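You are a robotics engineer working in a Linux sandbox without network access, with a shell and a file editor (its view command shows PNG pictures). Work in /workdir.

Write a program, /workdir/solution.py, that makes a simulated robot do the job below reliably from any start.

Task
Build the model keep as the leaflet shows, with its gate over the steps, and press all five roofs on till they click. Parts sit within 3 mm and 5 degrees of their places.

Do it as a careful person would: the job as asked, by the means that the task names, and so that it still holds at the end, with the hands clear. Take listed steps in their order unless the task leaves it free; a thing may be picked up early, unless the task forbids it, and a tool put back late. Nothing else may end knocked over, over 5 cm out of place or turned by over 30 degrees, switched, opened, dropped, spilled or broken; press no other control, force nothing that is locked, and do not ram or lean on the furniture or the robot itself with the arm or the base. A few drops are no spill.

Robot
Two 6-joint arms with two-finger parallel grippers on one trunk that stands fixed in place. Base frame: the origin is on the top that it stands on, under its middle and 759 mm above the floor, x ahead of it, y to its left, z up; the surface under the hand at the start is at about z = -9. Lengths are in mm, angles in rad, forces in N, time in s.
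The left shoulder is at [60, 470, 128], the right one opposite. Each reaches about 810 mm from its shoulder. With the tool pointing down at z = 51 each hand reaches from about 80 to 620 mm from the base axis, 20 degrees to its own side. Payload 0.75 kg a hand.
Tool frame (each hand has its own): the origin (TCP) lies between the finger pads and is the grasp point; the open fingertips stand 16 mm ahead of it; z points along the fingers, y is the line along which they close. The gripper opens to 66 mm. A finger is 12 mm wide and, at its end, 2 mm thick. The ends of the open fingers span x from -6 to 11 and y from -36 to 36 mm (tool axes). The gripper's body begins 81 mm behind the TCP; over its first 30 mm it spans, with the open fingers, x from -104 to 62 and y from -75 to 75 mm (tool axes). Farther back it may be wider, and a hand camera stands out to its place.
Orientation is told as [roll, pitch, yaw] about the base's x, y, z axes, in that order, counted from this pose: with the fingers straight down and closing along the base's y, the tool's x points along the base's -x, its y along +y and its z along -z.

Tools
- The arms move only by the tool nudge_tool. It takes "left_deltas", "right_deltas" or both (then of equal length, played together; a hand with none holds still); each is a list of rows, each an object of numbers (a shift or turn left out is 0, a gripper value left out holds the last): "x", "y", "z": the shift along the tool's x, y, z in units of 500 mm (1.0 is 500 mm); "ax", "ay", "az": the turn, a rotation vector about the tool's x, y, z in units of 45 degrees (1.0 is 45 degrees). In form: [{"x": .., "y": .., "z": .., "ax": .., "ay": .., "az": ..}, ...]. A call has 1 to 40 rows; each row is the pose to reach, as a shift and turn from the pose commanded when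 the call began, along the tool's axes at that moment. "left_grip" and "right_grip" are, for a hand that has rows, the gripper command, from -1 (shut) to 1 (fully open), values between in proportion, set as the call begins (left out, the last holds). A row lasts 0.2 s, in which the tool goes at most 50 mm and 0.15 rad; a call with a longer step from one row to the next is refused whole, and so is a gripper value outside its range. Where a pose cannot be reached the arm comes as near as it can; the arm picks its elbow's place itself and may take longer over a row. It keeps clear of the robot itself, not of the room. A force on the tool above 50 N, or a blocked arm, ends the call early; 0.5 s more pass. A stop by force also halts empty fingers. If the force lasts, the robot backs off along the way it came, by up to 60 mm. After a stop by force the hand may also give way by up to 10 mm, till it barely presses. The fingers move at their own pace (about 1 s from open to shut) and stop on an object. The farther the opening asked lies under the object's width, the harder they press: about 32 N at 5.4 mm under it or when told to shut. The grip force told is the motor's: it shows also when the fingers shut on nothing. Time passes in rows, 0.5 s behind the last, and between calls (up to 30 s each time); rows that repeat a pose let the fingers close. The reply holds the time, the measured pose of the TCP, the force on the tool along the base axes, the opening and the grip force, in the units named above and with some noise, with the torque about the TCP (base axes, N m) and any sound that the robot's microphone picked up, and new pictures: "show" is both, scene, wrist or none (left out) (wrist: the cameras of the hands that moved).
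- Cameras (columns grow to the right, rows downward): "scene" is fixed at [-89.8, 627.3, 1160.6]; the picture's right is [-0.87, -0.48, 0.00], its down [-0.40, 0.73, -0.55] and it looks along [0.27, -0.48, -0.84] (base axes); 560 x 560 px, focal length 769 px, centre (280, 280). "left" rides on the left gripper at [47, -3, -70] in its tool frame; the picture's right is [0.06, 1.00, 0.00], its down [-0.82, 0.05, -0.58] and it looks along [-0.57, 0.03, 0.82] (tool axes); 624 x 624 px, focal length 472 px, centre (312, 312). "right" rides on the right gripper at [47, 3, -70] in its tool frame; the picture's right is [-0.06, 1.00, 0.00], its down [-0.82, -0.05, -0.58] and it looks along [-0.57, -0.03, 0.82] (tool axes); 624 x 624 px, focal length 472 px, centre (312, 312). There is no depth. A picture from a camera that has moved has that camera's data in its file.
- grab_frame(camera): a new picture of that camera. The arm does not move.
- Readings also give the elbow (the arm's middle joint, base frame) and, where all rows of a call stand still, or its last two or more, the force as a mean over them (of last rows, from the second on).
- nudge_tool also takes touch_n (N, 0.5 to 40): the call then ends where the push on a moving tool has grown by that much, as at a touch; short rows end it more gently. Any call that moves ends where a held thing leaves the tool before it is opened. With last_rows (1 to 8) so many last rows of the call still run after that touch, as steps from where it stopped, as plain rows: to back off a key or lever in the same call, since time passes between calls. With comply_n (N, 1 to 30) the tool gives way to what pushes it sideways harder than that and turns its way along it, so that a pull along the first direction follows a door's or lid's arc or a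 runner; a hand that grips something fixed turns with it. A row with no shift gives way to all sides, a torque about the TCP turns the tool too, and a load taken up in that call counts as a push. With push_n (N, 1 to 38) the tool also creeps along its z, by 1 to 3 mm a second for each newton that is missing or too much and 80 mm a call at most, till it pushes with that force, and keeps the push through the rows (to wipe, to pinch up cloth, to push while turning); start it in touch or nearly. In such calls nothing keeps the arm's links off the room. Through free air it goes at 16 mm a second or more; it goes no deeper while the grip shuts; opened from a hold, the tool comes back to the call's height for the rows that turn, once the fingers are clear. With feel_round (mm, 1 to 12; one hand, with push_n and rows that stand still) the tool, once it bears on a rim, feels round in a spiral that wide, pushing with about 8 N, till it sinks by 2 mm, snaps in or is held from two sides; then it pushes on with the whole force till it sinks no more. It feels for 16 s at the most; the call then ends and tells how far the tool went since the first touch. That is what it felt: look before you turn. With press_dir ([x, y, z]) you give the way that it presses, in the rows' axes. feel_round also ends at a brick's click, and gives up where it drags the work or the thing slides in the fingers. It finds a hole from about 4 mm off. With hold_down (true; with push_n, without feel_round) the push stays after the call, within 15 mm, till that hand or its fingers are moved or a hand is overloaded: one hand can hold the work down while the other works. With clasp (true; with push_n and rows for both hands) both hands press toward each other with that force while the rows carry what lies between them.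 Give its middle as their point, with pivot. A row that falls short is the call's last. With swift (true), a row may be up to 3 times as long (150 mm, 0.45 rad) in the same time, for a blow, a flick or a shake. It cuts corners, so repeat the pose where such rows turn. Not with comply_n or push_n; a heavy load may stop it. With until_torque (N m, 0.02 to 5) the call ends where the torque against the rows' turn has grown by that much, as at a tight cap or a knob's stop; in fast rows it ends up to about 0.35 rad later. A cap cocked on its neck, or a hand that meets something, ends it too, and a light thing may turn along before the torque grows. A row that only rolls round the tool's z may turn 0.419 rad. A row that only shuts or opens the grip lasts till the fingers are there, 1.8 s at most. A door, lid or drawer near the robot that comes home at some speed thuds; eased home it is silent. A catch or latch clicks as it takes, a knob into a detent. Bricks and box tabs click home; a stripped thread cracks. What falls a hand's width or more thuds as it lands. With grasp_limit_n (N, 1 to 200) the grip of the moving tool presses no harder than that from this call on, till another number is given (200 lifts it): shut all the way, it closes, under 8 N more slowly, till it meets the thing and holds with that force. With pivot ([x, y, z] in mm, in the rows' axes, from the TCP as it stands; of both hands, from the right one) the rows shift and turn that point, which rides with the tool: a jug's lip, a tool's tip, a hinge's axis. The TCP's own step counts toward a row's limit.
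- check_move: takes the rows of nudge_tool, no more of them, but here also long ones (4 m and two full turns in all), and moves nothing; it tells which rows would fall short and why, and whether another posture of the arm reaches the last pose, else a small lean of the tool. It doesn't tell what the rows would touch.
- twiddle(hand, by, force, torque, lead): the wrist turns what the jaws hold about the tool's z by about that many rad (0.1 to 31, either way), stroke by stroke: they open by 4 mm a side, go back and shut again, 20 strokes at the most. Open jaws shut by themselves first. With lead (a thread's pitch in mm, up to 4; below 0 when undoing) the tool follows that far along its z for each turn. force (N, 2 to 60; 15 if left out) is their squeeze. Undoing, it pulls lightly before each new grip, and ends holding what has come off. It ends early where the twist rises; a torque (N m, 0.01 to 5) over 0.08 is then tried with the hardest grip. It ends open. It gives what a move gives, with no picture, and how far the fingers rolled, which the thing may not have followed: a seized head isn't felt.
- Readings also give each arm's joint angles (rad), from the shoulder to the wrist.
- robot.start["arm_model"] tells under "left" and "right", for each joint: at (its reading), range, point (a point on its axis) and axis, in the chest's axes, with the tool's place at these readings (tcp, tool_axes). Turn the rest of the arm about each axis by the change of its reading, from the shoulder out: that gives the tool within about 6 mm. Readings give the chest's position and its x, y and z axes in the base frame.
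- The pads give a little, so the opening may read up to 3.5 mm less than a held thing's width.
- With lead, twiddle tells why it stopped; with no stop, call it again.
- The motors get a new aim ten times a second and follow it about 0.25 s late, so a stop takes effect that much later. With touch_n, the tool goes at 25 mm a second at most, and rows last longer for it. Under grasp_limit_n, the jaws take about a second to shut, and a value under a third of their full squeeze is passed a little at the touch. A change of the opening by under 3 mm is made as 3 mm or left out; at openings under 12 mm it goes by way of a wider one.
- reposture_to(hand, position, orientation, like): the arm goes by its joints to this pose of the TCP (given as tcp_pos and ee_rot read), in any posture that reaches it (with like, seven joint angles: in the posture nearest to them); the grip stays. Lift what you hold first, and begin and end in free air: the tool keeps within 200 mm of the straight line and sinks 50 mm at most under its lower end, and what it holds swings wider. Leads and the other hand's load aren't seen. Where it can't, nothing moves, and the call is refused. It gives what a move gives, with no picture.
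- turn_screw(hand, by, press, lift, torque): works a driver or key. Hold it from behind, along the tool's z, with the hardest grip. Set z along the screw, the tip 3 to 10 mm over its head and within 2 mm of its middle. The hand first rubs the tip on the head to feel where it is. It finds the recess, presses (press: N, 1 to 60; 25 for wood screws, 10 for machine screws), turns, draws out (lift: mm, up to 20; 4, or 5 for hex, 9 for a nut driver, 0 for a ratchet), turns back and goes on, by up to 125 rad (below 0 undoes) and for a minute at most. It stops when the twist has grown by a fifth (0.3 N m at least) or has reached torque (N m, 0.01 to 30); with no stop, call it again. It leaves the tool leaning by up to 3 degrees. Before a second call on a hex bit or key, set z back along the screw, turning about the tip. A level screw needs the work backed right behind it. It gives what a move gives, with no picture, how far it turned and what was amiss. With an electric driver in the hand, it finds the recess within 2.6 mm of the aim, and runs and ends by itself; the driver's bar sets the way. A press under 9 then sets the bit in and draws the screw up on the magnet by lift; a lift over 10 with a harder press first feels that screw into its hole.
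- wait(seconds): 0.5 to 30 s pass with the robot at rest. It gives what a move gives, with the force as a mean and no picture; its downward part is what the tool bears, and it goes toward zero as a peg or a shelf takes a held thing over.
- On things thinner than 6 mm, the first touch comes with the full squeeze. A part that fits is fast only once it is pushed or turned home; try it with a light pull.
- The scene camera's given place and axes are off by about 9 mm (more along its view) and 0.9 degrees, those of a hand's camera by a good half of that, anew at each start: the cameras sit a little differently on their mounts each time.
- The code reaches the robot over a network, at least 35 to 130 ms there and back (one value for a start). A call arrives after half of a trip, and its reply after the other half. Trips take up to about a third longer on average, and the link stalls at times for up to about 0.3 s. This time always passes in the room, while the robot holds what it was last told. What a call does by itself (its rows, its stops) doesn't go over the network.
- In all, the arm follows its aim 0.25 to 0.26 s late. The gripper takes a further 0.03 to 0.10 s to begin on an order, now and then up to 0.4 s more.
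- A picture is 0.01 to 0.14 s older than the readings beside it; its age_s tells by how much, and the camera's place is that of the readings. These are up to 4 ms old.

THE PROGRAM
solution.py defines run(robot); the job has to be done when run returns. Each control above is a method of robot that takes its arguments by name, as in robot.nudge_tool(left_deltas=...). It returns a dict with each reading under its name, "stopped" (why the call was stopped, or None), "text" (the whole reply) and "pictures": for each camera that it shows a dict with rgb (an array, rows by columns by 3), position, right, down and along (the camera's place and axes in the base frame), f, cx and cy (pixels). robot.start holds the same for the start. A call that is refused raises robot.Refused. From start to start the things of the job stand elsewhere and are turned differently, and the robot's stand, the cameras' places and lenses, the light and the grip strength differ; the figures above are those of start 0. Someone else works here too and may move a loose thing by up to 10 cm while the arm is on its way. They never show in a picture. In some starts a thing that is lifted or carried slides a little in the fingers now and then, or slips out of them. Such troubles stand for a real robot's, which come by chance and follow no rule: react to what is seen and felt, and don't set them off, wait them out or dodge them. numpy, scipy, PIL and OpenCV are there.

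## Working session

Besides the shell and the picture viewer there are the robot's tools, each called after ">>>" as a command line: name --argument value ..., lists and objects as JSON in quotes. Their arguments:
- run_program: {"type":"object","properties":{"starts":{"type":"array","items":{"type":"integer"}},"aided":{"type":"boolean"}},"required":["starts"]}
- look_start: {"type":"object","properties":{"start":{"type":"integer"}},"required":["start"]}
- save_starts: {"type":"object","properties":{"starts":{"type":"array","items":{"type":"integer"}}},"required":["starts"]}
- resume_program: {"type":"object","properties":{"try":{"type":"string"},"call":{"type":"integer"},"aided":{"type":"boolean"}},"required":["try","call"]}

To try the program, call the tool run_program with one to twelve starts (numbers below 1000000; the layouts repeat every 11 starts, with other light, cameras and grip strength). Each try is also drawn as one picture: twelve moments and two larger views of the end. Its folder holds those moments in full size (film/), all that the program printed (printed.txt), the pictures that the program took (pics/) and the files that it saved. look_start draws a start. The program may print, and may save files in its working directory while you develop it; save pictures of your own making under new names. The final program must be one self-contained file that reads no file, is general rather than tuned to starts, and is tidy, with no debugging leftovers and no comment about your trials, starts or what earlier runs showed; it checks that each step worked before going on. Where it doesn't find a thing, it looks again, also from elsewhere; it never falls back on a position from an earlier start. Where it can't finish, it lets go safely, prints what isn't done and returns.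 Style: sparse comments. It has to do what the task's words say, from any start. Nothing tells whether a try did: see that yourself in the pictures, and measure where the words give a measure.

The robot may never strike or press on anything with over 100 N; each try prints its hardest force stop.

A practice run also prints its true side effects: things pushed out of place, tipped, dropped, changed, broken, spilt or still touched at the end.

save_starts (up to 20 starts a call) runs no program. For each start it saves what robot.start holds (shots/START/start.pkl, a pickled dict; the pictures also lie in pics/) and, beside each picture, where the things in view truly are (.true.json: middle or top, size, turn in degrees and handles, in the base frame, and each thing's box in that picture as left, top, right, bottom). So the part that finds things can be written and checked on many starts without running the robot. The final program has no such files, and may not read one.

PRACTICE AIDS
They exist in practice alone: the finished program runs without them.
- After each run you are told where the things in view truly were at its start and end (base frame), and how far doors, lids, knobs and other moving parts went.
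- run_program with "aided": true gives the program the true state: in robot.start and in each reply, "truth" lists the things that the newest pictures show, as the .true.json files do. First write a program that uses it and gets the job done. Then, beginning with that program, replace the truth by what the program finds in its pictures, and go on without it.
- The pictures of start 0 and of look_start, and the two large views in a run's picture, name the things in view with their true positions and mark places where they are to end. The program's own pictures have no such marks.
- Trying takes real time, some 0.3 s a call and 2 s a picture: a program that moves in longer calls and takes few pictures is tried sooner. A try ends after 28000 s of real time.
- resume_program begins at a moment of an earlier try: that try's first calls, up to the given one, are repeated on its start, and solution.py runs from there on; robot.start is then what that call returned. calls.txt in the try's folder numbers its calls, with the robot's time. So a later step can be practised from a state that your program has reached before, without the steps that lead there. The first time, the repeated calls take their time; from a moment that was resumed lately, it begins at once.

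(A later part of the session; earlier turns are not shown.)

```bash
cd /workdir && cat src/e_arm.py src/f_cal.py
```

```text
# ---------------------------------------------------------------- arms

UPPER_ARM, ELBOW_BEND = np.hypot(300, 59.55), np.arctan2(59.55, 300)
FOREARM, HAND = 300.0, 199.7
LOWEST = np.array([-3.0, -1.7, 0.40, -2.0, 0.25, -2.95])
HIGHEST = np.array([3.0, 1.17, 3.0, 2.0, 2.14, 2.95])
FULL_OPENING = 66.0
DOWN = np.diag([-1.0, 1, -1, 1])
LENS = np.array([47.0, 0, -70])
PAD = np.array([3.3, 0, 14.0])
FINGERS, PALM, SLEEVE = {k: finger_shape(k) for k in (1, -1)}, palm_shape(), forearm_shape()


def heading(yaw, lean=0.0):
    """The hand pointing down, its fingers leant toward the way that its camera looks."""
    return turn_z(yaw) @ turn_y(-lean) @ DOWN


class Hand:
    """An arm, driven by true tool poses: its joint errors, sag and friction are allowed for."""

    def __init__(self, robot, side):
        self.robot, self.side = robot, side
        self.sign = 1 if side == 'left' else -1
        self.shoulder = np.add(robot.start['arm_model'][side]['point'][1], robot.start['chest position'])
        self.errors = np.zeros(8)  # six joint offsets, and the give of shoulder and elbow
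        self.stand = np.eye(4)  # how the whole arm is off its given place
        self.trim = np.zeros((2, 6))  # by how much each joint has lately fallen short, going forward and back
        self.pinch = Body('pinch')
        self.load = self.other = None
        self.casts = []
        self.read(robot.start)
        picture = robot.start['pictures'][side]
        camera = shift(*picture['position'])
        camera[:3, :3] = np.array([picture['right'], picture['down'], picture['along']]).T
        self.mount = self.given_mount = twist(untwist(inv(self.forward(self.q)) @ camera))
        self.aim, self.astray, self.snapped = None, True, False

    @property
    def held(self):
        return self.load and self.load.part

    def forward(self, q):
        return (shift(*self.shoulder) @ turn_z(q[0]) @ turn_y(q[1] + ELBOW_BEND) @ shift(z=UPPER_ARM)
                @ turn_y(q[2] - ELBOW_BEND) @ shift(z=FOREARM) @ turn_z(q[3]) @ turn_y(q[4]) @ turn_z(q[5])
                @ shift(z=HAND))

    def inverse(self, T):
        w = T[:3, 3] - T[:3, 2] * HAND - self.shoulder
        bend = np.arccos(np.clip((w @ w - UPPER_ARM ** 2 - FOREARM ** 2) / (2 * UPPER_ARM * FOREARM), -1, 1))
        rise = (np.arctan2(np.hypot(w[0], w[1]), w[2])
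                - np.arctan2(FOREARM * np.sin(bend), UPPER_ARM + FOREARM * np.cos(bend)))
        waist = np.arctan2(w[1], w[0])
        M = (turn_z(waist) @ turn_y(rise + bend)).T @ T
        return np.array([waist, rise - ELBOW_BEND, bend + ELBOW_BEND, np.arctan2(M[1, 2], M[0, 2]),
                         np.arccos(np.clip(M[2, 2], -1, 1)), np.arctan2(M[2, 1], -M[2, 0])])

    def jacobian(self, q):
        """Turn and shift of the tool, along the room's axes, for each joint."""
        T = self.forward(q)
        local = np.array([untwist(inv(T) @ self.forward(q + 1e-5 * e)) / 1e-5 for e in np.eye(6)]).T
        return np.vstack([T[:3, :3] @ local[:3], T[:3, :3] @ local[3:]])

    def slack(self, q):
        return self.errors[:6] + [0, self.errors[6] * np.sin(q[1] + ELBOW_BEND), self.errors[7] * np.sin(q[1] + q[2]), 0, 0, 0]

    def true_pose(self, q):
        return self.stand @ self.forward(q + self.slack(q))

    def joints(self, pose):
        q = self.inverse(inv(self.stand) @ pose)
        return q - self.slack(q)

    def room(self, pose):
        """How far (rad) the nearest joint is from its end; below 0 the pose is out of reach."""
        q = self.joints(pose)
        return min((q - LOWEST).min(), (HIGHEST - q).min())

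    @staticmethod
    def sag(q):
        upper, fore = np.sin(q[1] + ELBOW_BEND), np.sin(q[1] + q[2])
        hand = fore * np.cos(q[4]) + np.cos(q[1] + q[2]) * np.sin(q[4]) * np.cos(q[3])
        return np.array([0, 19 * upper + 10 * fore + 4 * hand, 9.5 * fore + 2 * hand, -9 * np.sin(q[3]), 5 * hand, 0]) / 1e3

    @staticmethod
    def friction(q):
        return np.array([5, 8 + 5 * np.sin(q[1] + ELBOW_BEND), 7.5, 2.5, 2.5, 5.3]) / 1e3

    def read(self, reply):
        self.reply = reply
        self.opening, self.force = reply[f'{self.side}_gripper_width'], reply[f'{self.side}_wrist_force']
        q = np.array(reply[f'{self.side}_joint angles'])[[0, 1, 3, 4, 5, 6]]
        q[[0, 3, 5]] *= -self.sign
        J = self.jacobian(q)[3:]
        gap = reply[f'{self.side}_tcp_pos'] - self.forward(q)[:3, 3]
        self.q = q + J.T @ np.linalg.solve(J @ J.T + np.eye(3) * 560 ** 2, gap)  # undoes some of the rounding
        self.pose = self.true_pose(self.q)
        self.wrist = self.pinch.parent = Body('wrist', None, self.pose)

    def call(self, control, **arguments):
        try:
            self.read(control(**arguments))
        except self.robot.Refused as refusal:
            raise Trouble(f'a move was refused ({refusal})') from refusal
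        self.snapped |= any(sound in self.reply['text'].partition('heard:')[2] for sound in ('snap', 'click'))
        if self.reply['stopped'] or 'out of reach' in self.reply['text']:
            self.aim, self.astray = self.forward(self.q), True
            raise Trouble(self.reply['stopped'] or 'a pose was out of reach')

    def as_read(self, pose):
        """What the arm will read at this pose, going by how the last picture placed it."""
        return self.pose @ inv(self.wrist.pose) @ pose

    def solids(self, pose=None, opening=None):
        wrist = self.wrist if pose is None else Body('wrist', None, pose)
        fingers = [Body('finger', shape, shift(y=k * (opening or self.opening) / 2), wrist) for k, shape in FINGERS.items()]
        q = self.inverse(wrist.pose)
        forearm = inv(turn_y(q[4]) @ turn_z(q[5]) @ shift(z=HAND))
        return fingers + [Body('palm', PALM, None, wrist), Body('forearm', SLEEVE, forearm, wrist)]

    def cloud(self, opening):
        return np.vstack([shape.cloud + [0, k * opening / 2, 0] for k, shape in FINGERS.items()] + [PALM.cloud])

    def look(self):
        picture = self.robot.grab_frame(camera=self.side)['pictures'][self.side]
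        self.wrist.local = self.pose
        return View(picture, self.wrist, self.mount, self.solids()[:2] + self.other.solids(), np.median(self.casts or [0], axis=0))

    def reset(self, pose):
        """Goes to a pose given outright, so that what the motors aim at is known."""
        q = self.joints(pose)
        aim = self.forward(q - self.sag(q))
        angles = Rotation.from_matrix(aim[:3, :3] @ DOWN[:3, :3]).as_euler('xyz')
        q[[0, 3, 5]] *= -self.sign
        self.call(self.robot.reposture_to, hand=self.side, position=aim[:3, 3].tolist(), orientation=angles.tolist(),
                  like=np.insert(q, 2, 0).tolist())
        self.aim, self.astray, self.trim = aim, False, np.zeros((2, 6))

    def deltas(self, poses):
        steps = [untwist(inv(self.aim) @ pose) / np.repeat([np.pi / 4, 500], 3) for pose in poses]
        return {f'{self.side}_deltas': [dict(zip(('ax', 'ay', 'az', 'x', 'y', 'z'), step.tolist())) for step in steps]}

    def is_barred(self, pose):
        """Whether the arm's own foot is in the way of this pose, or nearly."""
        toward = self.shoulder * [1, 1, 0] - pose[:3, 3]
        if np.linalg.norm(toward) > 240:
            return False
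        nearer = self.forward(self.joints(shift(*6 * unit(toward) - 5 * UP) @ pose))
        return 'no clear posture' in self.robot.check_move(**self.deltas([nearer]))['text']

    def send(self, aims, opening=None):
        """Has the motors aim at these joint angles one after the other."""
        poses = [self.aim]
        for pose in [self.forward(q) for q in aims] or [self.aim]:
            last = poses[-1]
            step = untwist(inv(last) @ pose)
            count = int(max(np.linalg.norm(step[:3]) / 0.14, np.linalg.norm(step[3:]) / 45)) + 1
            poses += [last @ twist(step * (k + 1) / count) for k in range(count)]
        options = {} if opening is None else {f'{self.side}_grip': float(np.clip(2 * opening / FULL_OPENING - 1, -1, 1))}
        for first in range(1, len(poses), 40):
            batch = poses[first:first + 40]
            self.call(self.robot.nudge_tool, **self.deltas(batch), **options)
            self.aim = batch[-1]

    def way(self, start, end, stride):
        """Poses from start to end: straight for a lift or a short step, else as the joints go."""
        step = untwist(inv(start) @ end)
        first, last = self.inverse(start), self.inverse(end)
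        count = int(max(np.abs(last - first).max() / 0.09, np.linalg.norm(step[3:]) / stride)) + 1
        at = np.arange(1, count + 1) / count
        at -= 0.35 * np.sin(2 * np.pi * at) / (2 * np.pi)
        if np.linalg.norm(step[:3]) < 0.2 and np.hypot(*(end - start)[:2, 3]) < 60:
            return [start @ twist(step * t) for t in at]
        return [self.forward(first + t * (last - first)) for t in at]

    @staticmethod
    def urge(change):
        """How firmly (0 to 1) each joint is to be driven forward, and back."""
        return np.maximum(np.tanh(np.array([change, -change]) / 0.002), 0)

    def move(self, *stations, stride=28.0, opening=None):
        aims, pose, before = [], self.pose, self.q
        for station in stations:
            aims += aims[-1:]
            for pose in self.way(pose, station, stride):
                if self.room(pose) < min(0, self.room(self.pose)) - 0.04:
                    raise Trouble('the way is out of reach')
                q = self.joints(pose)
                lead = self.trim + np.outer([1, -1], self.friction(q))
                aims.append(q - self.sag(q) + (lead * self.urge(q - before)).sum(0))
                before = q
        self.send(aims, opening)

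    def step(self, pose):
        """A short move that learns how the joints fall short; returns by how much the hand has missed."""
        q = self.joints(pose)
        urge = self.urge(q - self.q)
        self.move(pose, stride=6)
        self.trim = np.clip(self.trim + 0.5 * urge * (q - self.q), -0.014, 0.014)
        return np.linalg.norm((self.pose - pose)[:3, 3] * [1, 1, 0.55])

    def settle(self, pose):
        """Closes in on a pose; returns whether nothing has held the hand up."""
        last = np.inf
        for within in (1.0, 1.1, 1.2, 1.4, 1.6, 1.8):
            miss = self.step(pose)
            if self.force[2] > 17 or miss > max(3, 0.85 * last):
                self.trim = np.zeros((2, 6))
                self.move(self.pose @ shift(z=-1.5))
                return False
            if miss < within:
                break
            last = miss
        return True

    def grip(self, opening):
        self.send([], opening)


# ---------------------------------------------------------------- calibration

# Where each hand looks at the base from: heading, lean, roll (degrees) and distance.
VIEWPOINTS = [(55, -15, 0, 300), (0, -15, 0, 250), (-40, 0, -12, 230), (10, 20, 0, 220), (60, 30, 0, 260),
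              (60, -20, 0, 190), (100, 10, -10, 220), (150, -10, 10, 230), (60, 0, 15, 200)]


def gaze(point, yaw, lean, distance, low=0.3):
    """The tool pose whose camera has the point at that distance, clear of the fingers."""
    T = heading(yaw, lean)
    off_axis = 35 * DEG - low
    T[:3, 3] = point - T[:3, :3] @ (LENS + distance * np.array([-np.sin(off_axis), 0, np.cos(off_axis)]))
    return T


def rest_pose(hand):
    return shift(290, 410 * hand.sign, 215) @ heading(-0.4 * hand.sign)


def within_reach(hand, pose):
    for _ in range(60):
        if hand.room(pose) > 0.1:
            break
        pose = shift(*6 * unit([260, 300 * hand.sign, 215] - pose[:3, 3])) @ pose
    return pose


def measure_mount(hand, views):
    """The camera's pose on the hand and its covariance, from the fingers in the pictures."""
    mount = Body('mount', None, hand.given_mount)
    views = [View(view.picture, mount, np.eye(4), [Body('finger', f.shape, f.local) for f in view.blinds[:2]])
             for view in views]
    fingers = [finger for view in views for finger in view.blinds]
    best = (-1,)
    for dx, dy in itertools.product((0, 7, -7), repeat=2):
        mount.local = hand.given_mount @ shift(dx, dy)
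        fit = Fit(views, fingers, {mount: spread(0.5, 0.5, 4, 4)})
        if fit.match(*fingers) > best[0]:
            best = fit.match(*fingers), mount.local, fit.covariance(mount)
        if best[0] > 0.9:
            break
    return best[1:]


def sight_base(view, base, radius, turn_by):
    """The base's pose and its covariance as one picture shows it, or None."""
    start, best = base.local, (0.6,)
    for _, pose in search([view], base, [], radius, np.arange(-turn_by, turn_by + 1, 2) * DEG, 2):
        base.local = pose
        fit = Fit([view], [base], {base: spread(2, 1.5, 3, 7)})
        if fit.match(base) > best[0] and fit.count(base) > 150:
            best = fit.match(base), base.local, fit.covariance(base)
        if best[0] > 0.75:
            break
    base.local = start
    return best[1:] or None


def adjust(hands, base, sightings, mounts):
    """Finds the arms' errors, the camera mounts, the kit's scale and the base's pose; returns each sighting's miss.

    A sighting is (hand, joint angles, the base's pose in the camera in kit units, its covariance).
    """
    arm_doubt = np.r_[0.03, 0.02, 0.02, 0.06, 0.04, 0.06, 0.004, 0.004, spread(0.3, 0, 1.5, 1.5), spread(0.5, 0.5, 5, 5)]

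    def whiten(covariance, floor):
        return np.linalg.cholesky(np.linalg.inv(covariance + np.diag(floor ** 2))).T

    weights = [whiten(sighting[3], spread(0.06, 0.04, 0.25, 0.25)) for sighting in sightings]

    def misses(x):
        base.local, base.scale = shift(*x[:3]) @ turn_z(x[3] / 100), x[4] / 100
        for hand, values in zip(hands, x[5:].reshape(2, -1) * arm_doubt):
            hand.errors, hand.mount = values[:8], hand.given_mount @ twist(values[14:])
            hand.stand = shift(*hand.shoulder) @ twist(values[8:14]) @ shift(*-hand.shoulder)
        rows = [weight @ untwist(inv(base.pose) @ hand.true_pose(q) @ hand.mount @ shift(*seen[:3, 3] * (base.scale - 1)) @ seen)
                for (hand, q, seen, _), weight in zip(sightings, weights)]
        rows += [whiten(covariance, spread(0.1, 0.1, 0.2, 0.3)) @ untwist(inv(mount) @ hand.mount)
                 for hand, (mount, covariance) in mounts.items()]
        return np.concatenate(rows + [x[5:], [(x[4] - 104) / 5]])

    guess = np.r_[base.at, yaw_of(base.pose) * 100, base.scale * 100, np.zeros(2 * len(arm_doubt))]
    result = misses(least_squares(misses, guess, loss='soft_l1', f_scale=2, max_nfev=80, ftol=1e-6).x)
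    for hand in hands:
        hand.read(hand.reply)
    return np.linalg.norm(result[:6 * len(sightings)].reshape(-1, 6), axis=1)


def calibrate(hands, base):
    """Has both hands look at the base from all round; returns whether their sightings agree."""
    sightings, mounts, misses = [], {}, np.zeros(0)
    for hand in hands:
        views = []
        for yaw, lean, roll, distance in VIEWPOINTS:
            pose = (shift(*base.at) @ turn_z(-hand.sign * yaw * DEG) @ turn_x(-hand.sign * roll * DEG)
                    @ gaze(np.zeros(3), 0, lean * DEG, distance, 0.2))
            hand.move(within_reach(hand, pose), opening=25 if len(views) == 1 else FULL_OPENING)
            view = hand.look()
            views.append(view)
            if len(views) == 3:
                mounts[hand] = measure_mount(hand, views)
            seen = sightings and sight_base(view, base, 25, 6) or sight_base(view, base, 130, 50)
            if seen:
                base.local = shift(*seen[0][:3, 3]) @ turn_z(yaw_of(seen[0]))
                paving = base.outside(base.shape.spots[:, :3])
                hand.casts += list(view.hue(view.colours(paving))[view.sees(paving, [])] + view.cast)
                relative = inv(view.camera.pose) @ seen[0]
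                relative[:3, 3] /= base.scale
                sightings.append((hand, hand.q, relative, seen[1]))
                misses = adjust(hands, base, sightings, mounts)
        hand.move(rest_pose(hand))
    sightings = list(itertools.compress(sightings, misses < 12))
    adjust(hands, base, sightings, mounts)
    return all(sum(sighting[0] is hand for sighting in sightings) >= 6 for hand in hands)
```

```bash
cd /workdir && cat src/g_room.py
```

```text
# ---------------------------------------------------------------- the workplace

SLOP = spread(0.12, 0.1, 0.6, 0.6)  # of a calibrated hand's pose
LIFTS = sorted(itertools.product((0, 20, 45, 75, 110, 150, 200), repeat=2), key=sum)
SIDESTEPS = (0, 0), (0, 80), (70, 0), (100, 80), (-50, 60)


def clearance(points, bodies, limit):
    gap = limit
    low, high = points.min(0) - limit, points.max(0) + limit
    for body in bodies:
        corners = body.corners
        if (corners.max(0) > low).all() and (corners.min(0) < high).all():
            gap = body.distance(points, gap)
    return gap


def overlaps(part, others, depth=2.0):
    return clearance(part.outside(np.vstack([part.shape.cloud, part.shape.cores])), others, 0) < -depth


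class Workplace:
    """Where things are, and how the hands get about among them."""

    def __init__(self, robot):
        self.left, self.right = self.hands = Hand(robot, 'left'), Hand(robot, 'right')
        self.left.other, self.right.other = self.right, self.left
        self.base = Body('base', base_shape(), shift(290, -30, 15), scale=1.04)
        self.loose, self.built, self.fixed = [], [], [Body('trunk', trunk_shape())]
        self.fixed += [Body('plinth', plinth_shape(), shift(*hand.shoulder[:2])) for hand in self.hands]
        self.clutter = np.zeros((0, 3))  # points on holders and whatever else has no model
        self.leads = []  # spots where something may have changed
        self.vantages = []  # headings from which the watching hand has looked at the present step
        self.usual_match = 0.9

    @property
    def scale(self):
        return self.base.scale

    @property
    def floor(self):
        return self.base.at[2] - TRAY_DEPTH * self.scale

    @property
    def table(self):
        return self.base.at[2] - BASE_HEIGHT * self.scale

    @property
    def things(self):
        return [self.base] + self.built + self.loose

    def obstacles(self, but=None):
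        return [body for body in self.things + self.fixed if body is not but]

    def missing(self, kind):
        return kind.count - sum(part.kind is kind for part in self.loose + self.built)

    def is_clear(self, hand, pose, bodies, gap):
        points = carry(pose, hand.cloud(FULL_OPENING))
        return points[:, 2].min() > self.floor + gap and clearance(points, bodies, gap + 1) > gap

    def route(self, hand, goal, opening):
        """Stations by which the hand, with what it holds, gets to the goal over all that is in the way."""
        cloud = hand.cloud(max(hand.opening, opening or 0))
        if hand.held:
            cloud = np.vstack([cloud, hand.wrist.inside(hand.held.outside(hand.held.shape.cloud))])
        bodies, arm = self.obstacles(hand.held), hand.other.solids()
        berth = min(clearance(carry(pose, cloud), arm, 25) for pose in [hand.pose] + [goal] * bool(hand.other.held)) - 2
        ground = self.floor + max([12] + [np.ptp(kind.shape.corners[:, 2]) for kind in KINDS if self.missing(kind)])
        best = (4, None)
        for (ahead, aside), (up, down) in itertools.product(SIDESTEPS, LIFTS):
            first, last = shift(z=up) @ hand.pose, shift(z=down) @ goal
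            second = shift(ahead, aside * hand.sign) @ first
            if min(map(hand.room, (first, second, last))) < min(0, hand.room(hand.pose)):
                continue
            across, gap = [first] + hand.way(first, second, 15) + hand.way(second, last, 15), 18
            for pose in across[-1:] + across:
                points = carry(pose, cloud)
                gap = min(clearance(points, bodies, gap), points[:, 2].min() - ground)
                if gap <= best[0]:
                    break
            else:
                poses = hand.way(last, goal, 25) + across + hand.way(hand.pose, first, 25)
                if all(clearance(carry(pose, cloud), arm, 25) > berth for pose in poses):
                    best = gap, [first] * (up > 0) + [second] * bool(ahead or aside) + [last] * (down > 0) + [goal]
            if best[0] > 17:
                break
        return best[1]

    def clear_way(self, hand, goal, opening=None):
        """The route, for which the other hand makes way if need be."""
        stations = self.route(hand, goal, opening)
        if stations or hand.other.held:
            return stations
        self.withdraw(hand.other)
        return self.route(hand, goal, opening)

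    def travel(self, hand, goal, opening=None, make_way=True):
        stations = (self.clear_way if make_way else self.route)(hand, goal, opening)
        if not stations:
            raise Trouble('there is no free way for the hand')
        drifted, hand.trim = np.abs(hand.trim).max() > 0.012, np.zeros((2, 6))
        hand.move(*stations, opening=opening)
        if drifted:
            hand.reset(hand.pose)

    def withdraw(self, hand):
        self.vantages = []
        self.travel(hand, rest_pose(hand), make_way=False)

    def rest(self):
        for hand in sorted(self.hands, key=lambda hand: not self.route(hand, rest_pose(hand), None)):
            self.withdraw(hand)

    def circle(self, spot, distance):
        """Views of a spot from all round."""
        centre = np.r_[spot[:2], self.floor + 20]
        hand, views = self.left if centre[1] > 0 else self.right, []
        outward = np.arctan2(*(centre - hand.shoulder)[1::-1])
        if np.linalg.norm((hand.other.wrist.at - centre)[:2]) < 300:
            self.withdraw(hand.other)
        for yaw in np.linspace(125, -125, 6) * DEG * hand.sign:
            for farther, lean in itertools.product((0, 40, 80, 120), (0, -12)):
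                pose = within_reach(hand, gaze(centre, outward + yaw, lean * DEG, distance + farther, 0.22))
                if self.is_clear(hand, pose, self.obstacles() + hand.other.solids(), 28):
                    self.travel(hand, pose, FULL_OPENING)
                    views.append(hand.look())
                    break
        return views

    def locate(self, views, part):
        """Fits a part to the views; returns its likeness, or nan if too little of it is in sight."""
        fit = Fit(views, [part], {part: part.doubt()}, self.things + part.holders(), tries=8)
        likeness = fit.likeness(part) if fit.count(part) > 80 else np.nan
        if not likeness > 0.45:
            fit.undo()
        return likeness - (0 if part.upright else 0.06)

    def resting(self, views, kind, rests, centre, radius):
        """Guesses at parts of this kind that rest squarely on the level of the centre."""
        size = np.hypot(*carry(rests[-1], kind.shape.corners)[:, :2].T).max()
        yaws = np.arange(-np.pi / kind.turns, np.pi / kind.turns, 3 / size) if kind.turns else [0]
        for rest in rests:
            model = Part(kind, shift(*centre + rest[:3, 3] * (self.scale - 1)) @ rest, self.scale)
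            guesses, sure = [], []
            for _, pose in search(views, model, model.holders(), radius, yaws, 60):
                part = Part(kind, pose, self.scale)
                if len(guesses) < self.missing(kind) + 6 and not overlaps(part, self.things + sure):
                    guesses.append(part)
                    sure += [part] * (self.locate(views, part) > 0.65)
            yield from guesses

    def fallen(self, views, kind, relief):
        """Guesses at parts of this kind that lie any way."""
        parts = (Part(kind, pose, self.scale) for pose in relief.guesses(kind.shape, self.scale))
        for part in itertools.islice((part for part in parts if not overlaps(part, self.things, 5)), 30):
            Fit(views, [part], {part: spread(5, 5 if kind.turns else 0, 3, 3)}, self.things, tries=16)
            yield part

    def adopt(self, views, guesses, least):
        """Adds the right guesses to the loose parts, the clearest first, as they may hide the others."""
        parts = []
        for enough in np.linspace(0.8, least, 4):
            rated = [(self.locate(views, part), part) for part in guesses if self.missing(part.kind)]
            guesses = []
            for likeness, part in sorted((pair for pair in rated if pair[0] > 0.42), key=lambda pair: -pair[0]):
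                if self.missing(part.kind) and not overlaps(part, self.things) and part.corners[:, 2].min() > self.table - 4:
                    (parts if likeness > enough else guesses).append(part)
                    self.loose += [part] * (part in parts)
            if parts:
                free = {**{part: part.doubt() / 3 for part in parts}, **{view.wrist: SLOP for view in views}}
                Fit(views, parts, free, self.things, tries=1)
        for part in parts:
            if part.kind is DECK and roughness(views, part, 0) < roughness(views, part, QUARTER):
                part.local = part.local @ turn_z(QUARTER)
        return parts

    def take_stock(self, views, centre, radius, thorough):
        """Checks the keep and the loose parts round a spot, and seeks the missing parts there."""
        def near(points):
            return np.linalg.norm((points - centre)[..., :2], axis=-1) < radius

        def wanted():
            return [kind for kind in KINDS if self.missing(kind)]

        if len(views) < 3:
            return
        if thorough:
            keep = [self.base] + self.built
            known, fit = (Fit(views, keep, {self.base: spread(0, 2, 5) * k}, self.things) for k in (0, 1))
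            if fit.count(*keep) < 500 or fit.match(*keep) < known.match(*keep) + 0.1:
                fit.undo()
        guesses = [part for part in self.loose if near(part.at) and self.locate(views, part) < 0.58]
        self.loose = [part for part in self.loose if part not in guesses]
        self.leads += [part.at for part in guesses]
        for kind, level in itertools.product(wanted(), [self.floor] + [self.table, self.base.at[2]] * thorough):
            guesses += self.resting(views, kind, kind.rests if thorough else kind.rests[:1], np.r_[centre[:2], level], radius)
        self.adopt(views, guesses, 0.72 if thorough else 0.62)
        relief = Relief(views, np.r_[centre[:2], self.table - 2], radius, 140)
        while thorough and wanted():
            relief.erase(self.things)
            fallen = [part for kind in wanted() for part in self.fallen(views, kind, relief)]
            if not self.adopt(views, [part for part in guesses if part not in self.loose] + fallen, 0.62):
                break
        points = relief.tops[relief.tops[:, 2] > self.floor + 3]
        for body in self.obstacles():
            points = points[body.shape.gaps(body.inside(points)) > 4]
        self.clutter = np.vstack([self.clutter[~near(self.clutter)], points])

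    def find_tray(self, views, centre):
        tray = Body('tray', tray_shape(), shift(*centre[:2], self.floor), scale=self.scale)
        for _, tray.local in search(views, tray, [], 110, np.arange(-30, 31) * DEG):
            fit = Fit(views, [tray], {tray: spread(0.3, 1, 2, 0.7), **{view.wrist: SLOP for view in views}}, self.things)
            if fit.match(tray) > 0.6:
                return self.fixed.append(tray)
            fit.undo()

    def survey(self):
        """Looks over the trays on both sides of the base, and keeps the hands off the leaflet behind them."""
        for hand in self.hands:
            centre = self.base.at + [45, 285 * hand.sign, 0]
            views = self.circle(centre, 330)
            self.find_tray(views, centre)
            self.take_stock(views, centre, 200, thorough=False)
        frame = turn_z(np.median([wrap(yaw_of(body.pose), QUARTER) for body in self.things]))
        rear = max(carry(inv(frame), body.corners)[:, 0].max() for body in self.things)
        self.fixed.append(Body('leaflet', leaflet_shape(), frame @ shift(rear + 25, frame[:3, 1] @ self.base.at, self.table)))
        self.seek()

    def seek(self):
        """Looks where something has changed, and then farther and farther off till no part is missing."""
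        start = self.leads[0] if self.leads else self.base.at + [50, 250, 0]
        spots = [self.base.at + [x, y, 0] for x in (-60, 110) for y in range(-340, 341, 170)]
        spots.sort(key=lambda spot: np.linalg.norm(spot - start))
        seen = []
        while (self.leads and not seen) or (any(map(self.missing, KINDS)) and spots):
            spot = (self.leads or spots).pop(0)
            if all(np.linalg.norm((spot - other)[:2]) > 45 for other in seen):
                self.take_stock(self.circle(spot, 255), spot, 125, thorough=True)
                seen.append(spot)
        self.leads = []

    def lose(self, part):
        self.leads.append(part.at)
        self.loose.remove(part)

    def look_at_keep(self):
        """Takes a picture with each hand, and brings the keep's and the hands' poses into line with them."""
        views = [hand.look() for hand in self.hands]
        keep, start = [self.base] + self.built, self.base.local
        held = [hand.held for hand in self.hands if hand.held]

        def guesses():
            yield start, spread(0, 0.7, 1.5, 0.1)
            yield start, spread(0, 2, 5, 0.1)
            for _, pose in search(views, self.base, self.built, 110, np.arange(-30, 31, 2) * DEG, 3, held):
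                yield pose, spread(0, 1, 2, 0.1)

        best = None
        for self.base.local, doubt in guesses():
            fit = Fit(views, keep, {self.base: doubt, **{view.wrist: SLOP for view in views}}, self.things)
            fit.undo()
            self.base.local = start
            if not best or fit.match(*keep) > best.match(*keep) + 0.01:
                best = fit
            if best.match(*keep) > self.usual_match - 0.04:
                break
        if best.match(*keep) < 0.65:
            raise Trouble('the keep is not to be seen')
        best.redo()
        self.usual_match = max(best.match(*keep), 0.8)
        return views
```

```bash
cd /workdir && cat src/h_plan.py; cat dev/hook.py dev/drop.py dev/sum.sh
```

```text
# ---------------------------------------------------------------- planning

@dataclass(eq=False)
class Place:
    """Where a part belongs on the base or on another place's part; entry is how far above that it engages."""
    name: str
    kind: Kind
    on: object
    local: np.ndarray
    entry: float
    part: Part = None

    @property
    def host(self):
        return self.on.part if isinstance(self.on, Place) else self.on

    @property
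    def pose(self):
        return self.host.pose @ self.local

    @property
    def headroom(self):
        return max(self.entry + 20, 50, 0 if self.entry else 115 - self.local[2, 3])

    @property
    def clicks(self):
        return self.kind in (ROOF, BIG_ROOF) and self.entry > 0

    def poses(self):
        return [self.pose @ twin for twin in self.kind.twins]

    def nearest(self, pose):
        """Of the ways in which a part fits here, the one turned least from this pose."""
        yaw = yaw_of(inv(self.pose) @ pose)
        return self.pose @ turn_z(yaw - wrap(yaw, 2 * np.pi / self.kind.turns) if self.kind.turns else yaw)


def leaflet_steps(base):
    def place(name, kind, on, at, entry, yaw=0.0):
        return Place(name, kind, on, shift(*np.multiply(at, base.scale)) @ turn_z(yaw), entry * base.scale)

    def panel(side, kind, z):
        x, y = sides[side]
        return place(f'{side} {kind.name}', kind, base, (x * SOCKET_AT, y * SOCKET_AT, z), TOWER_HEIGHT - z, y * QUARTER)

    corners = {'back right': (1, -1), 'front right': (-1, -1), 'back left': (1, 1), 'front left': (-1, 1)}
    sides = {'right': (0, -1), 'back': (1, 0), 'left': (0, 1), 'front': (-1, 0)}
    towers = {name: place(f'{name} tower', TOWER, base, (x * SOCKET_AT, y * SOCKET_AT, 0), TOWER_PEG)
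              for name, (x, y) in corners.items()}
    walls = [panel(side, GATE if side == 'front' else WALL, 0) for side in sides]
    deck = place('deck', DECK, base, (0, 0, WALL_HEIGHT), TOWER_HEIGHT - WALL_HEIGHT)
    battlements = [panel(side, BATTLEMENT, WALL_HEIGHT + DECK_HEIGHT) for side in sides]
    beacon = place('beacon tower', BEACON, deck, (0, 0, COLLAR_HEIGHT), BEACON_PEG)
    roofs = [place(f'{name} roof', ROOF, towers[name], (0, 0, TOWER_HEIGHT), STUD_HEIGHT) for name in reversed(towers)]
    big_roof = place('big roof', BIG_ROOF, beacon, (0, 0, BEACON_HEIGHT), STUD_HEIGHT)
    flag = place('flag', FLAG, big_roof, (0, 0, FERRULE_HEIGHT - FLAG_DEPTH), FLAG_DEPTH)
    return [*towers.values(), *walls, deck, *battlements, beacon, *roofs, big_roof, flag]


@dataclass(eq=False)
class Transfer:
    """One way to take a part at one pose and bring it to another; tool is the hand's pose in the part's frame."""
    cost: float
    hand: Hand
    part: Part
    tool: np.ndarray
    width: float
    start: np.ndarray
    end: np.ndarray
    margin: float = 13.0  # how much wider than the part the fingers open
    skew: float = 0.0  # how far the hand rolls aside to get at the part, which squares up as the fingers shut
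    after: object = None  # the transfer from whose hand the part is taken over

    @property
    def opening(self):
        return min(self.width + self.margin, FULL_OPENING)

    @property
    def parting(self):
        return min(self.width + 13, FULL_OPENING)

    @property
    def grasp(self):
        return self.start @ self.tool @ shift(*PAD) @ turn_x(self.skew) @ shift(*-PAD)

    def resembles(self, other):
        return self.hand is other.hand and np.linalg.norm((self.grasp - other.grasp)[:3] * [10, 10, 10, 1]) < 12

    def stations(self):
        """The hand's poses to look at the part, just clear of it, and round it."""
        grasp = self.grasp
        x, y = grasp[:3, 0], grasp[:3, 1]
        up = self.start[:3, 2] if self.after else UP
        back = unit(up - (up @ y) * y)
        rise = ((carry(self.start, self.part.shape.corners * self.part.scale) - carry(grasp, PAD)) @ back).max() + 10
        return shift(*25 * unit(x - (x @ back) * back) + (rise + 20) * back) @ grasp, shift(*rise * back) @ grasp, grasp


def strain(hand, pose, headroom):
    """How awkward the pose, and the way down to it, are for the arm."""
    room = min(hand.room(pose), hand.room(shift(z=headroom) @ pose))
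    wrist = carry(pose, -HAND * UP)
    if room < 0.1 or max(wrist[0], wrist[1] * hand.sign) < 110:  # or the forearm would graze the trunk
        return np.inf
    lean = np.arccos(np.clip(-pose[2, 2], -1, 1)) * (1.5 if pose[2, 0] > 0 else 0.75)
    return 3 * max(0, 0.35 - room) + 0.15 * hand.joints(pose)[5] ** 2 + lean


class Planner(Workplace):
    """Chooses hands and grips."""

    def __init__(self, robot):
        super().__init__(robot)
        self.tried = []  # the transfers of the present step so far

    def neighbours(self, part):
        """The other loose parts; none for a stand-in that only shows where a part will be."""
        return [other for other in self.loose if other is not part and part in self.loose]

    def crowding(self, transfer, pose, tool, opening):
        """The cost of what is near the open hand round the part at this pose."""
        part, points = Part(transfer.part.kind, pose, self.scale), carry(tool, transfer.hand.cloud(opening))
        if part.distance(points, 3) < (2.5 if transfer.skew else 1) or points[:, 2].min() < part.corners[:, 2].min() - 0.5:
            return np.inf
        gap = clearance(points, [self.base] + self.built + self.fixed + self.neighbours(transfer.part), 10)
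        if gap < 1.5:
            return np.inf
        clutter = self.clutter[np.linalg.norm(self.clutter - tool[:3, 3], axis=1) < 70]
        gaps = np.min([finger.shape.gaps(finger.inside(clutter)) for finger in transfer.hand.solids(tool, opening)[:2]], axis=0)
        return (10 - gap) / 12 + np.sqrt(np.clip(1 - gaps / 3, 0, 1).sum()) / 3

    def grips(self, part, hand, step, cramped):
        """The ways for the hand to take the part; in a cramped spot also narrow and skew ones."""
        kind, manners = part.kind, [(13, 0)]
        if cramped:
            manners = list(itertools.product((13, 7), kind.skew * DEG * np.array([0, 0.5, -0.5, 1, -1])))
        for point, frame, width in kind.pinches + kind.rescues * (not part.upright):
            for lean, (margin, skew) in itertools.product(np.arange(-180, 180, step) * DEG, manners):
                tool = shift(*np.multiply(point, self.scale)) @ frame @ heading(0, lean) @ shift(*-PAD)
                cost = np.linalg.norm(np.subtract(point, kind.pinches[0][0])) / 40
                cost += (13 - margin) / 20 + 0.5 * abs(skew) / (kind.skew * DEG)
                yield Transfer(cost, hand, part, tool, width * self.scale, part.pose, None, margin + 25 * abs(skew), skew)

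    def transfers(self, parts, place, hands, step, cramped=False):
        """The ways to take one of the parts and to lower it into the place, if any; the easiest first."""
        known, heap = {}, []

        def once(function, key, *arguments):
            if key not in known:
                known[key] = function(*arguments)
            return known[key]

        def effort(hand, pose, height):
            steep = pose[2, 2] < -0.45 and pose[2, 0] < 0.7
            return once(strain, (hand, height, pose.round(2).tobytes()), hand, pose, height) if steep else np.inf

        ends = place.poses() if place else [None]
        for part, hand in itertools.product(parts, hands):
            buried = overlaps(Part(part.kind, shift(z=8) @ part.pose, self.scale), self.neighbours(part))
            for grip in self.grips(part, hand, step, cramped):
                cost = grip.cost + effort(hand, grip.grasp, 70) + 3 * buried + 1.5 * sum(map(grip.resembles, self.tried))
                for end in ends if cost < np.inf else []:
                    total = cost + (effort(hand, end @ grip.tool, place.headroom) if place else 0)
                    if total < np.inf:
                        heapq.heappush(heap, (total, len(heap), False, replace(grip, cost=total, end=end)))
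        while heap and heap[0][0] < np.inf:
            _, number, complete, option = heapq.heappop(heap)
            if complete:
                if not once(option.hand.is_barred, (option.hand, option.grasp.round(2).tobytes()), option.grasp):
                    yield option
                continue
            stops = [(option.start, option.grasp, option.opening)]
            stops += [(option.end, option.end @ option.tool, option.parting)] if place else []
            for pose, tool, opening in stops:
                option.cost += once(self.crowding, (option.part, tool.round(2).tobytes(), opening), option, pose, tool, opening)
            heapq.heappush(heap, (option.cost, number, True, option))

    def direct(self, parts, place, cramped=False):
        """The cost of the easiest transfer straight to the place, and that transfer."""
        transfer = next(self.transfers(parts, place, self.hands, 10 if cramped else 5, cramped), None)
        return transfer.cost if transfer else np.inf, transfer

    def meeting(self, first, second):
        """A pose in the air at which the part can pass from the first hand to the second, or None."""
        stations = replace(second, start=np.eye(4)).stations()
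        giver = first.hand.solids(first.tool, first.parting)[:3]
        checks = [(stations[2], second.opening, 5), (stations[1], FULL_OPENING, 5), (stations[0], FULL_OPENING, 15),
                  ((stations[1] + stations[2]) / 2, second.opening, 5)]
        if any(clearance(carry(pose, second.hand.cloud(opening)), giver, gap + 1) < gap for pose, opening, gap in checks):
            return None
        random = np.random.default_rng(0)
        down = unit(first.tool[:3, 2] + 1.3 * second.tool[:3, 2])
        level = twist(np.r_[unit(np.cross(UP, down)) * np.arccos(-down[2]), 0, 0, 0])
        holds = [(first.hand, first.tool), (second.hand, second.tool), (second.hand, stations[0]),
                 (first.hand, first.tool @ shift(z=-60))]
        poses = [shift(*self.base.at + random.uniform((-90, -240, 70), (60, 240, 300))) @ turn_z(random.uniform(0, 2 * np.pi))
                 @ twist(random.normal(size=6) * spread(12)) @ level for _ in range(800)]
        costs = np.array([pose[2, 3] / 80 + sum(strain(hand, pose @ tool, 30) for hand, tool in holds) for pose in poses])
        for pose in (poses[k] for k in np.argsort(costs) if costs[k] < np.inf):
            arms = [hand.solids(pose @ tool) for hand, tool in holds[:2]]
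            if (all(self.is_clear(hand, pose @ tool, self.obstacles(first.part), 45) for hand, tool in holds)
                    and all(clearance(a[3].outside(a[3].shape.cloud), b, 31) > 30 for a, b in (arms, arms[::-1]))):
                return pose
        return None

    def relay(self, parts, place, cramped):
        """The same where one hand picks a part up and passes it to the other in the air."""
        stand_in, pairs = Part(place.kind, place.pose, self.scale), []
        twins = place.kind.twins[::1 if place.kind.turns else 2]
        for hand in self.hands:
            seconds = (way for way in self.transfers([stand_in], place, [hand], 15) if np.allclose(way.end, way.start))
            seconds = list(itertools.islice(seconds, 30))
            for part in parts:
                firsts = itertools.islice(self.transfers([part], None, [hand.other], 15, cramped), 50)
                pairs += itertools.product(firsts, seconds, twins)
        for first, second, twin in sorted(pairs, key=lambda pair: pair[0].cost + pair[1].cost / 2):
            second = replace(second, part=first.part, tool=twin @ second.tool, end=second.end @ inv(twin), after=first)
            first.end = second.start = self.meeting(first, second)
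            if second.start is not None:
                return first.cost + second.cost + 1.5, second
        return np.inf, None

    def benches(self, kind):
        """Places in the middle of the keep where a part can stand till it is taken with a better grip."""
        height = (WALL_HEIGHT + COLLAR_HEIGHT) * any(part.kind is DECK for part in self.built) + kind.rests[0][2, 3]
        for yaw in np.array([0, 90, 45, -45]) * DEG:
            bench = Place('bench', kind, self.base, shift(z=height * self.scale) @ turn_z(yaw), 0)
            if kind not in (BEACON, FLAG) and not overlaps(Part(kind, bench.pose, self.scale), self.built):
                yield bench

    def plan(self, place):
        """The transfer that next brings a part toward its place, and where it leaves it."""
        parts = [part for part in self.loose if part.kind is place.kind]
        parts = [part for part in parts if np.abs(self.base.inside(part.corners)[:, :2]).max(1).min() < 85] or parts
        if not parts:
            raise Trouble(f'no {place.kind.name} is to be found')
        best = np.inf, None, None
        for means, cramped, fair in ((self.direct, False, 2), (self.direct, True, 3.5), (self.relay, False, 5), (self.relay, True, 6)):
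            for goal in (place, *self.benches(place.kind)):
                cost, transfer = means(parts, goal, cramped)
                if transfer and goal is not place:
                    cost += 1 + self.direct([Part(place.kind, goal.pose, self.scale)], place)[0]
                best = min(best, (cost, transfer, goal), key=lambda way: way[0])
                if goal is place and best[0] < fair:
                    break
            if best[0] < fair + (best[2] is not place):
                break
        if not best[1]:
            raise Trouble(f'no {place.kind.name} can be brought there')
        return best[1:]




# ==== dev hooks
import pickle, time, traceback, sys
np.set_printoptions(suppress=True, linewidth=200, precision=1)
_LOG = open('dev.txt', 'w'); _N = [0]; _T0 = time.time(); _B = []; _TAG = ['']
def log(*a): print(f'[{_N[0]}]', *a, file=_LOG, flush=True)
def _d(T): return untwist(T) / [DEG, DEG, DEG, 1, 1, 1]
class _Robot:
    def __init__(s, r): s.r = r; s.start = r.start; s.Refused = r.Refused
    def __getattr__(s, n):
        f = getattr(s.r, n)
        def g(**k):
            _N[0] += 1; o = f(**k); s.last = o
            if o.get('stopped'): log('  STOP time', o['time'], {h.side: (h.pose[:3, 3], o[h.side + '_tcp_pos'], h.held and h.held.name) for h in _B[0].hands if h.side + '_deltas' in k})
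            for l in o.get('text', '').split('\n'):
                if not l.startswith(('time', 'left_', 'right_', 'chest', 'left joints', 'right joints', 'taken', 'stops so', 'every row', 'right hand would', 'left hand would')) and l: log('  TEXT', l[:250])
            return o
        return g
def _state(b, full=False):
    bodies = b.things
    return dict(clutter=b.clutter[:len(b.clutter) * full].astype('f4'), fixed2=[(f.name, f.pose) for f in b.fixed[3:]], scale=b.scale, stands={h.side: h.stand for h in b.hands}, casts={h.side: list(h.casts) for h in b.hands}, arms={h.side: (h.errors, h.mount, h.given_mount, h.aim, h.pose, h.opening, h.pinch.local) for h in b.hands},
                things=[(t.name, t.pose, 'built' if t in b.built else next((h.side for h in b.hands if h.held is t), 'loose'), bodies.index(t.parent) if t.parent in bodies else -1) for t in bodies])
_look = Hand.look
def _dlook(s):
    v = _look(s); v.n = _N[0]
    pickle.dump(dict(n=v.n, side=s.side, q=s.q, wrist=s.wrist.local, mount=s.mount, opening=s.opening, truth=s.robot.last.get('truth'), tag=_TAG[0] + ' ' + sys._getframe(2).f_code.co_name, state=_state(_B[0])), open('views.pkl', 'ab'))
    return v
Hand.look = _dlook
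_send = Hand.send
def _dsend(s, aims, opening=None, **k):
    q0 = s.q; who = [sys._getframe(i).f_code.co_name for i in (1, 2, 3)]
    try: _send(s, aims, opening, **k)
    finally:
        r = s.reply
        pickle.dump(dict(n=_N[0], side=s.side, q0=q0, aims=np.array(aims[-4:]), aim=s.inverse(s.aim), q=s.q, F=r[s.side + '_wrist_force'], M=r[s.side + '_ft_torque'], w=s.opening, who=who, held=s.held and s.held.name), open('moves.pkl', 'ab'))
        if getattr(s, 'goal', None) is not None: log('    ', who[0] if who[0] != 'move' else who[1], 'aim', (s.true_pose(aims[-1] + s.sag(aims[-1])) - s.goal)[:3, 3] @ _B[0].base.pose[:3, :3] if aims else '', 'at', (s.pose - s.goal)[:3, 3] @ _B[0].base.pose[:3, :3], 'F', np.array(r[s.side + '_wrist_force']), 'w', s.opening)
Hand.send = _dsend
_settle = Hand.settle
def _dsettle(s, pose):
    ok = _settle(s, pose)
    if not ok: log('HELDUP', _TAG[0], (s.pose - pose)[:3, 3])
    return ok
Hand.settle = _dsettle
_reset = Hand.reset
def _dreset(s, pose):
    _reset(s, pose); log('  reset', s.side, _d(inv(pose) @ s.pose))
Hand.reset = _dreset
_init = Builder.__init__
def _dinit(s, robot):
    _B.append(s); _init(s, _Robot(robot))
Builder.__init__ = _dinit
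_fit = Fit.__init__
def _dfit(s, views, bodies, free, *a, **k):
    _fit(s, views, bodies, free, *a, **k); who = sys._getframe(1).f_code.co_name
    if who not in ('locate', 'adopt', 'measure_mount', 'sight_base', 'fallen', 'measure_held'):
        log('  fit', who, bodies[0].name, s.count(*bodies), 'match %.2f' % s.match(*bodies), 'like %.2f' % s.likeness(bodies[0]), *[f'{n.name} {_d(inv(o) @ n.local)}' for n, o in s.origin.items()])
Fit.__init__ = _dfit
def _wrap(name, before=None, after=None):
    f = getattr(Builder, name, None)
    if f is None: return
    def g(s, *a, **k):
        if before: before(s, *a)
        try: o = f(s, *a, **k)
        except Trouble as t:
            if not hasattr(t, 'told'): t.told = 1; log('TROUBLE', name, t)
            raise
        finally:
            if name in ('lower', 'press'): a[0].goal = None
        if after: after(s, o, *a)
        return o
    setattr(Builder, name, g)
def _co(s, t, p):
    _TAG[0] = p.name; T = t.end @ t.tool
    if t.after: log('RELAY', t.after.hand.side, carry(t.after.tool, PAD), _d(t.after.tool), 'meet', _d(t.start))
    log('==', p.name, t.hand.side, t.part.name, t.part.at, 'cost %.2f' % t.cost, 'lean %.0f' % (np.arcsin(-t.tool[2, 0]) / DEG), 'm%.0f s%.0f' % (t.margin, t.skew / DEG), 'pinch', carry(t.tool, PAD), 'q', t.hand.joints(T), 'room %.2f' % t.hand.room(T), 't %.0f cpu %.0f' % (time.time() - _T0, time.process_time()))
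    pickle.dump((_N[0], p.name, _state(s, True)), open('states.pkl', 'ab'))
_wrap('carry_out', _co)
_wrap('take', None, lambda s, o, t: log('  took w', t.hand.opening, 'of %.1f' % t.width, _d(shift(*-PAD) @ t.hand.pinch.local), t.hand.reply[t.hand.side + '_grip_force']))
Builder.press = (lambda f: lambda s, *a: f(*a))(Builder.press)
for _n in ('lower', 'press'): _wrap(_n, lambda s, h, goal, *a: setattr(h, 'goal', goal), lambda s, o, *a, _n=_n: log('  ' + _n, '->', a[0].snapped if o is None else round(o, 1)))
for _n in ('fill', 'seat', 'travel', 'inspect', 'deliver', 'compose', 'stand_back', 'seek'): _wrap(_n)
_wrap('plan', lambda s, p: pickle.dump((_N[0], p.name, _state(s, True)), open('plans.pkl', 'ab')))
_wrap('press_slopes', lambda s, t: log('SLOPES'))
_wrap('watch', None, lambda s, o, t, p: log('  watch', s.vantages, t.hand.other.pose[:3, 3], 'worker yaw %.0f' % (np.arctan2(*-(t.end @ t.tool)[1::-1, 0]) / DEG)))
_wrap('take_stock', lambda s, v, c, r: log('SCAN', c, r), lambda s, o, *a: log('missing', {k.name: s.missing(k) for k in KINDS if s.missing(k)}, 'clutter', len(s.clutter), 'cpu %.0f' % time.process_time()))
def _like(s, v, p):
    f = Fit.__new__(Fit); _fit(f, v, [p], {p: spread()}, s.things + p.holders(), 1); return f.likeness(p)
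_wrap('adopt', None, lambda s, o, v, *a: log('  found', *[f'{p.name} {p.at.round().tolist()} {yaw_of(p.pose) / DEG:.0f} t{np.arccos(min(1, p.pose[2, 2])) / DEG:.0f} L{_like(s, v, p):.2f};' for p in o]))
_wrap('measure_held', lambda s, h, v: setattr(h, 'was', h.held.pose), lambda s, o, h, v: log('  SLID' if np.abs(_d(inv(h.was) @ h.held.pose)).max() > 3 else '  held', h.held.name, _d(inv(h.was) @ h.held.pose), 'L%.2f' % _like(s, v, h.held)))
_adj = adjust; _M = [0]
def adjust(*a): _M[0] = _adj(*a); return _M[0]
_cal = calibrate
def calibrate(hands, base):
    m = _cal(hands, base); log('cal', m, _M[0], base.at, '%.1f %.4f' % (yaw_of(base.pose) / DEG, base.scale)); return m
_run = run
def run(robot):
    try: _run(robot)
    except Exception:
        log(traceback.format_exc()); print(traceback.format_exc()[-100:])
    log('END built', len(_B[0].built), 't %.0f cpu %.0f' % (time.time() - _T0, time.process_time())); print('built', len(_B[0].built))

_rng = None; _drops = set(); _skip = set()
_build = Builder.build
def _dbuild(s):
    global _rng
    _rng = np.random.default_rng(int(s.left.robot.start['left_tcp_pos'][0] * 10) + int(s.left.robot.start['pictures']['left']['f'] * 100))
    names = [p.name for p in s.places]
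    for group, chance in ((names[:4], .6), (names[4:8], .5), (names[8:9], .3), (names[9:13], .6), (names[13:14], .5), (names[14:18], .7), (names[18:19], .5), (names[19:], .6)):
        if _rng.random() < chance: _drops.add(str(_rng.choice(group)))
    _skip.update([str(_rng.choice(names[14:18])), 'big roof']); log('DROPS', _drops, _skip)
    _build(s)
Builder.build = _dbuild
_travel = Builder.travel
def _dtravel(s, hand, goal, *a, **k):
    if hand.held and _TAG[0] in _drops:
        _drops.discard(_TAG[0]); st = [hand.pose] + s.clear_way(hand, goal)
        way = [p for a_, b_ in zip(st, st[1:]) for p in hand.way(a_, b_, 28)]
        i = int(_rng.uniform(0.1, 0.65) * len(way)); aims = [hand.joints(p) - hand.sag(hand.joints(p)) for p in way]
        hand.send(aims[:i + 1]); log('INJECT', hand.held.name, hand.held.at)
        hand.send(aims[i + 1:i + 3], opening=hand.opening + 9); hand.grip(0); hand.astray = True
        raise Trouble('injected drop')
    _travel(s, hand, goal, *a, **k)
Builder.travel = _dtravel
_press = Builder.press
def _dpress(s, hand, goal, give):
    if _TAG[0] in _skip and give < 3: return
    _press(s, hand, goal, give)
Builder.press = _dpress
# usage: sum.sh NNN
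for d in /workdir/runs/$1_*; do echo "## $(basename $d) $(grep -h END $d/dev.txt)"; grep -h -E "TROUBLE|INJECT|SLID|SLOPES|HELDUP|RELAY|Error|missing \{'.*\}|cal False" $d/dev.txt | grep -v "injected drop" | tail -n +2 | sed 's/  */ /g; s/\[ /[/g; s/ \]/]/g; s/; the commanded.*//; s/ clutter.*//; s/\(RELAY [a-z]*\).*/\1/; s/TROUBLE //' | cut -c1-${2:-90} | awk '{k=$0; sub(/^[^ ]* /,"",k); if(k==p){n++}else{if(n)printf " x%d",n+1; n=0; printf "%s%s",(NR>1?" | ":""),$0}; p=k} END{if(n)printf " x%d",n+1; if(NR)print ""}'; done
```

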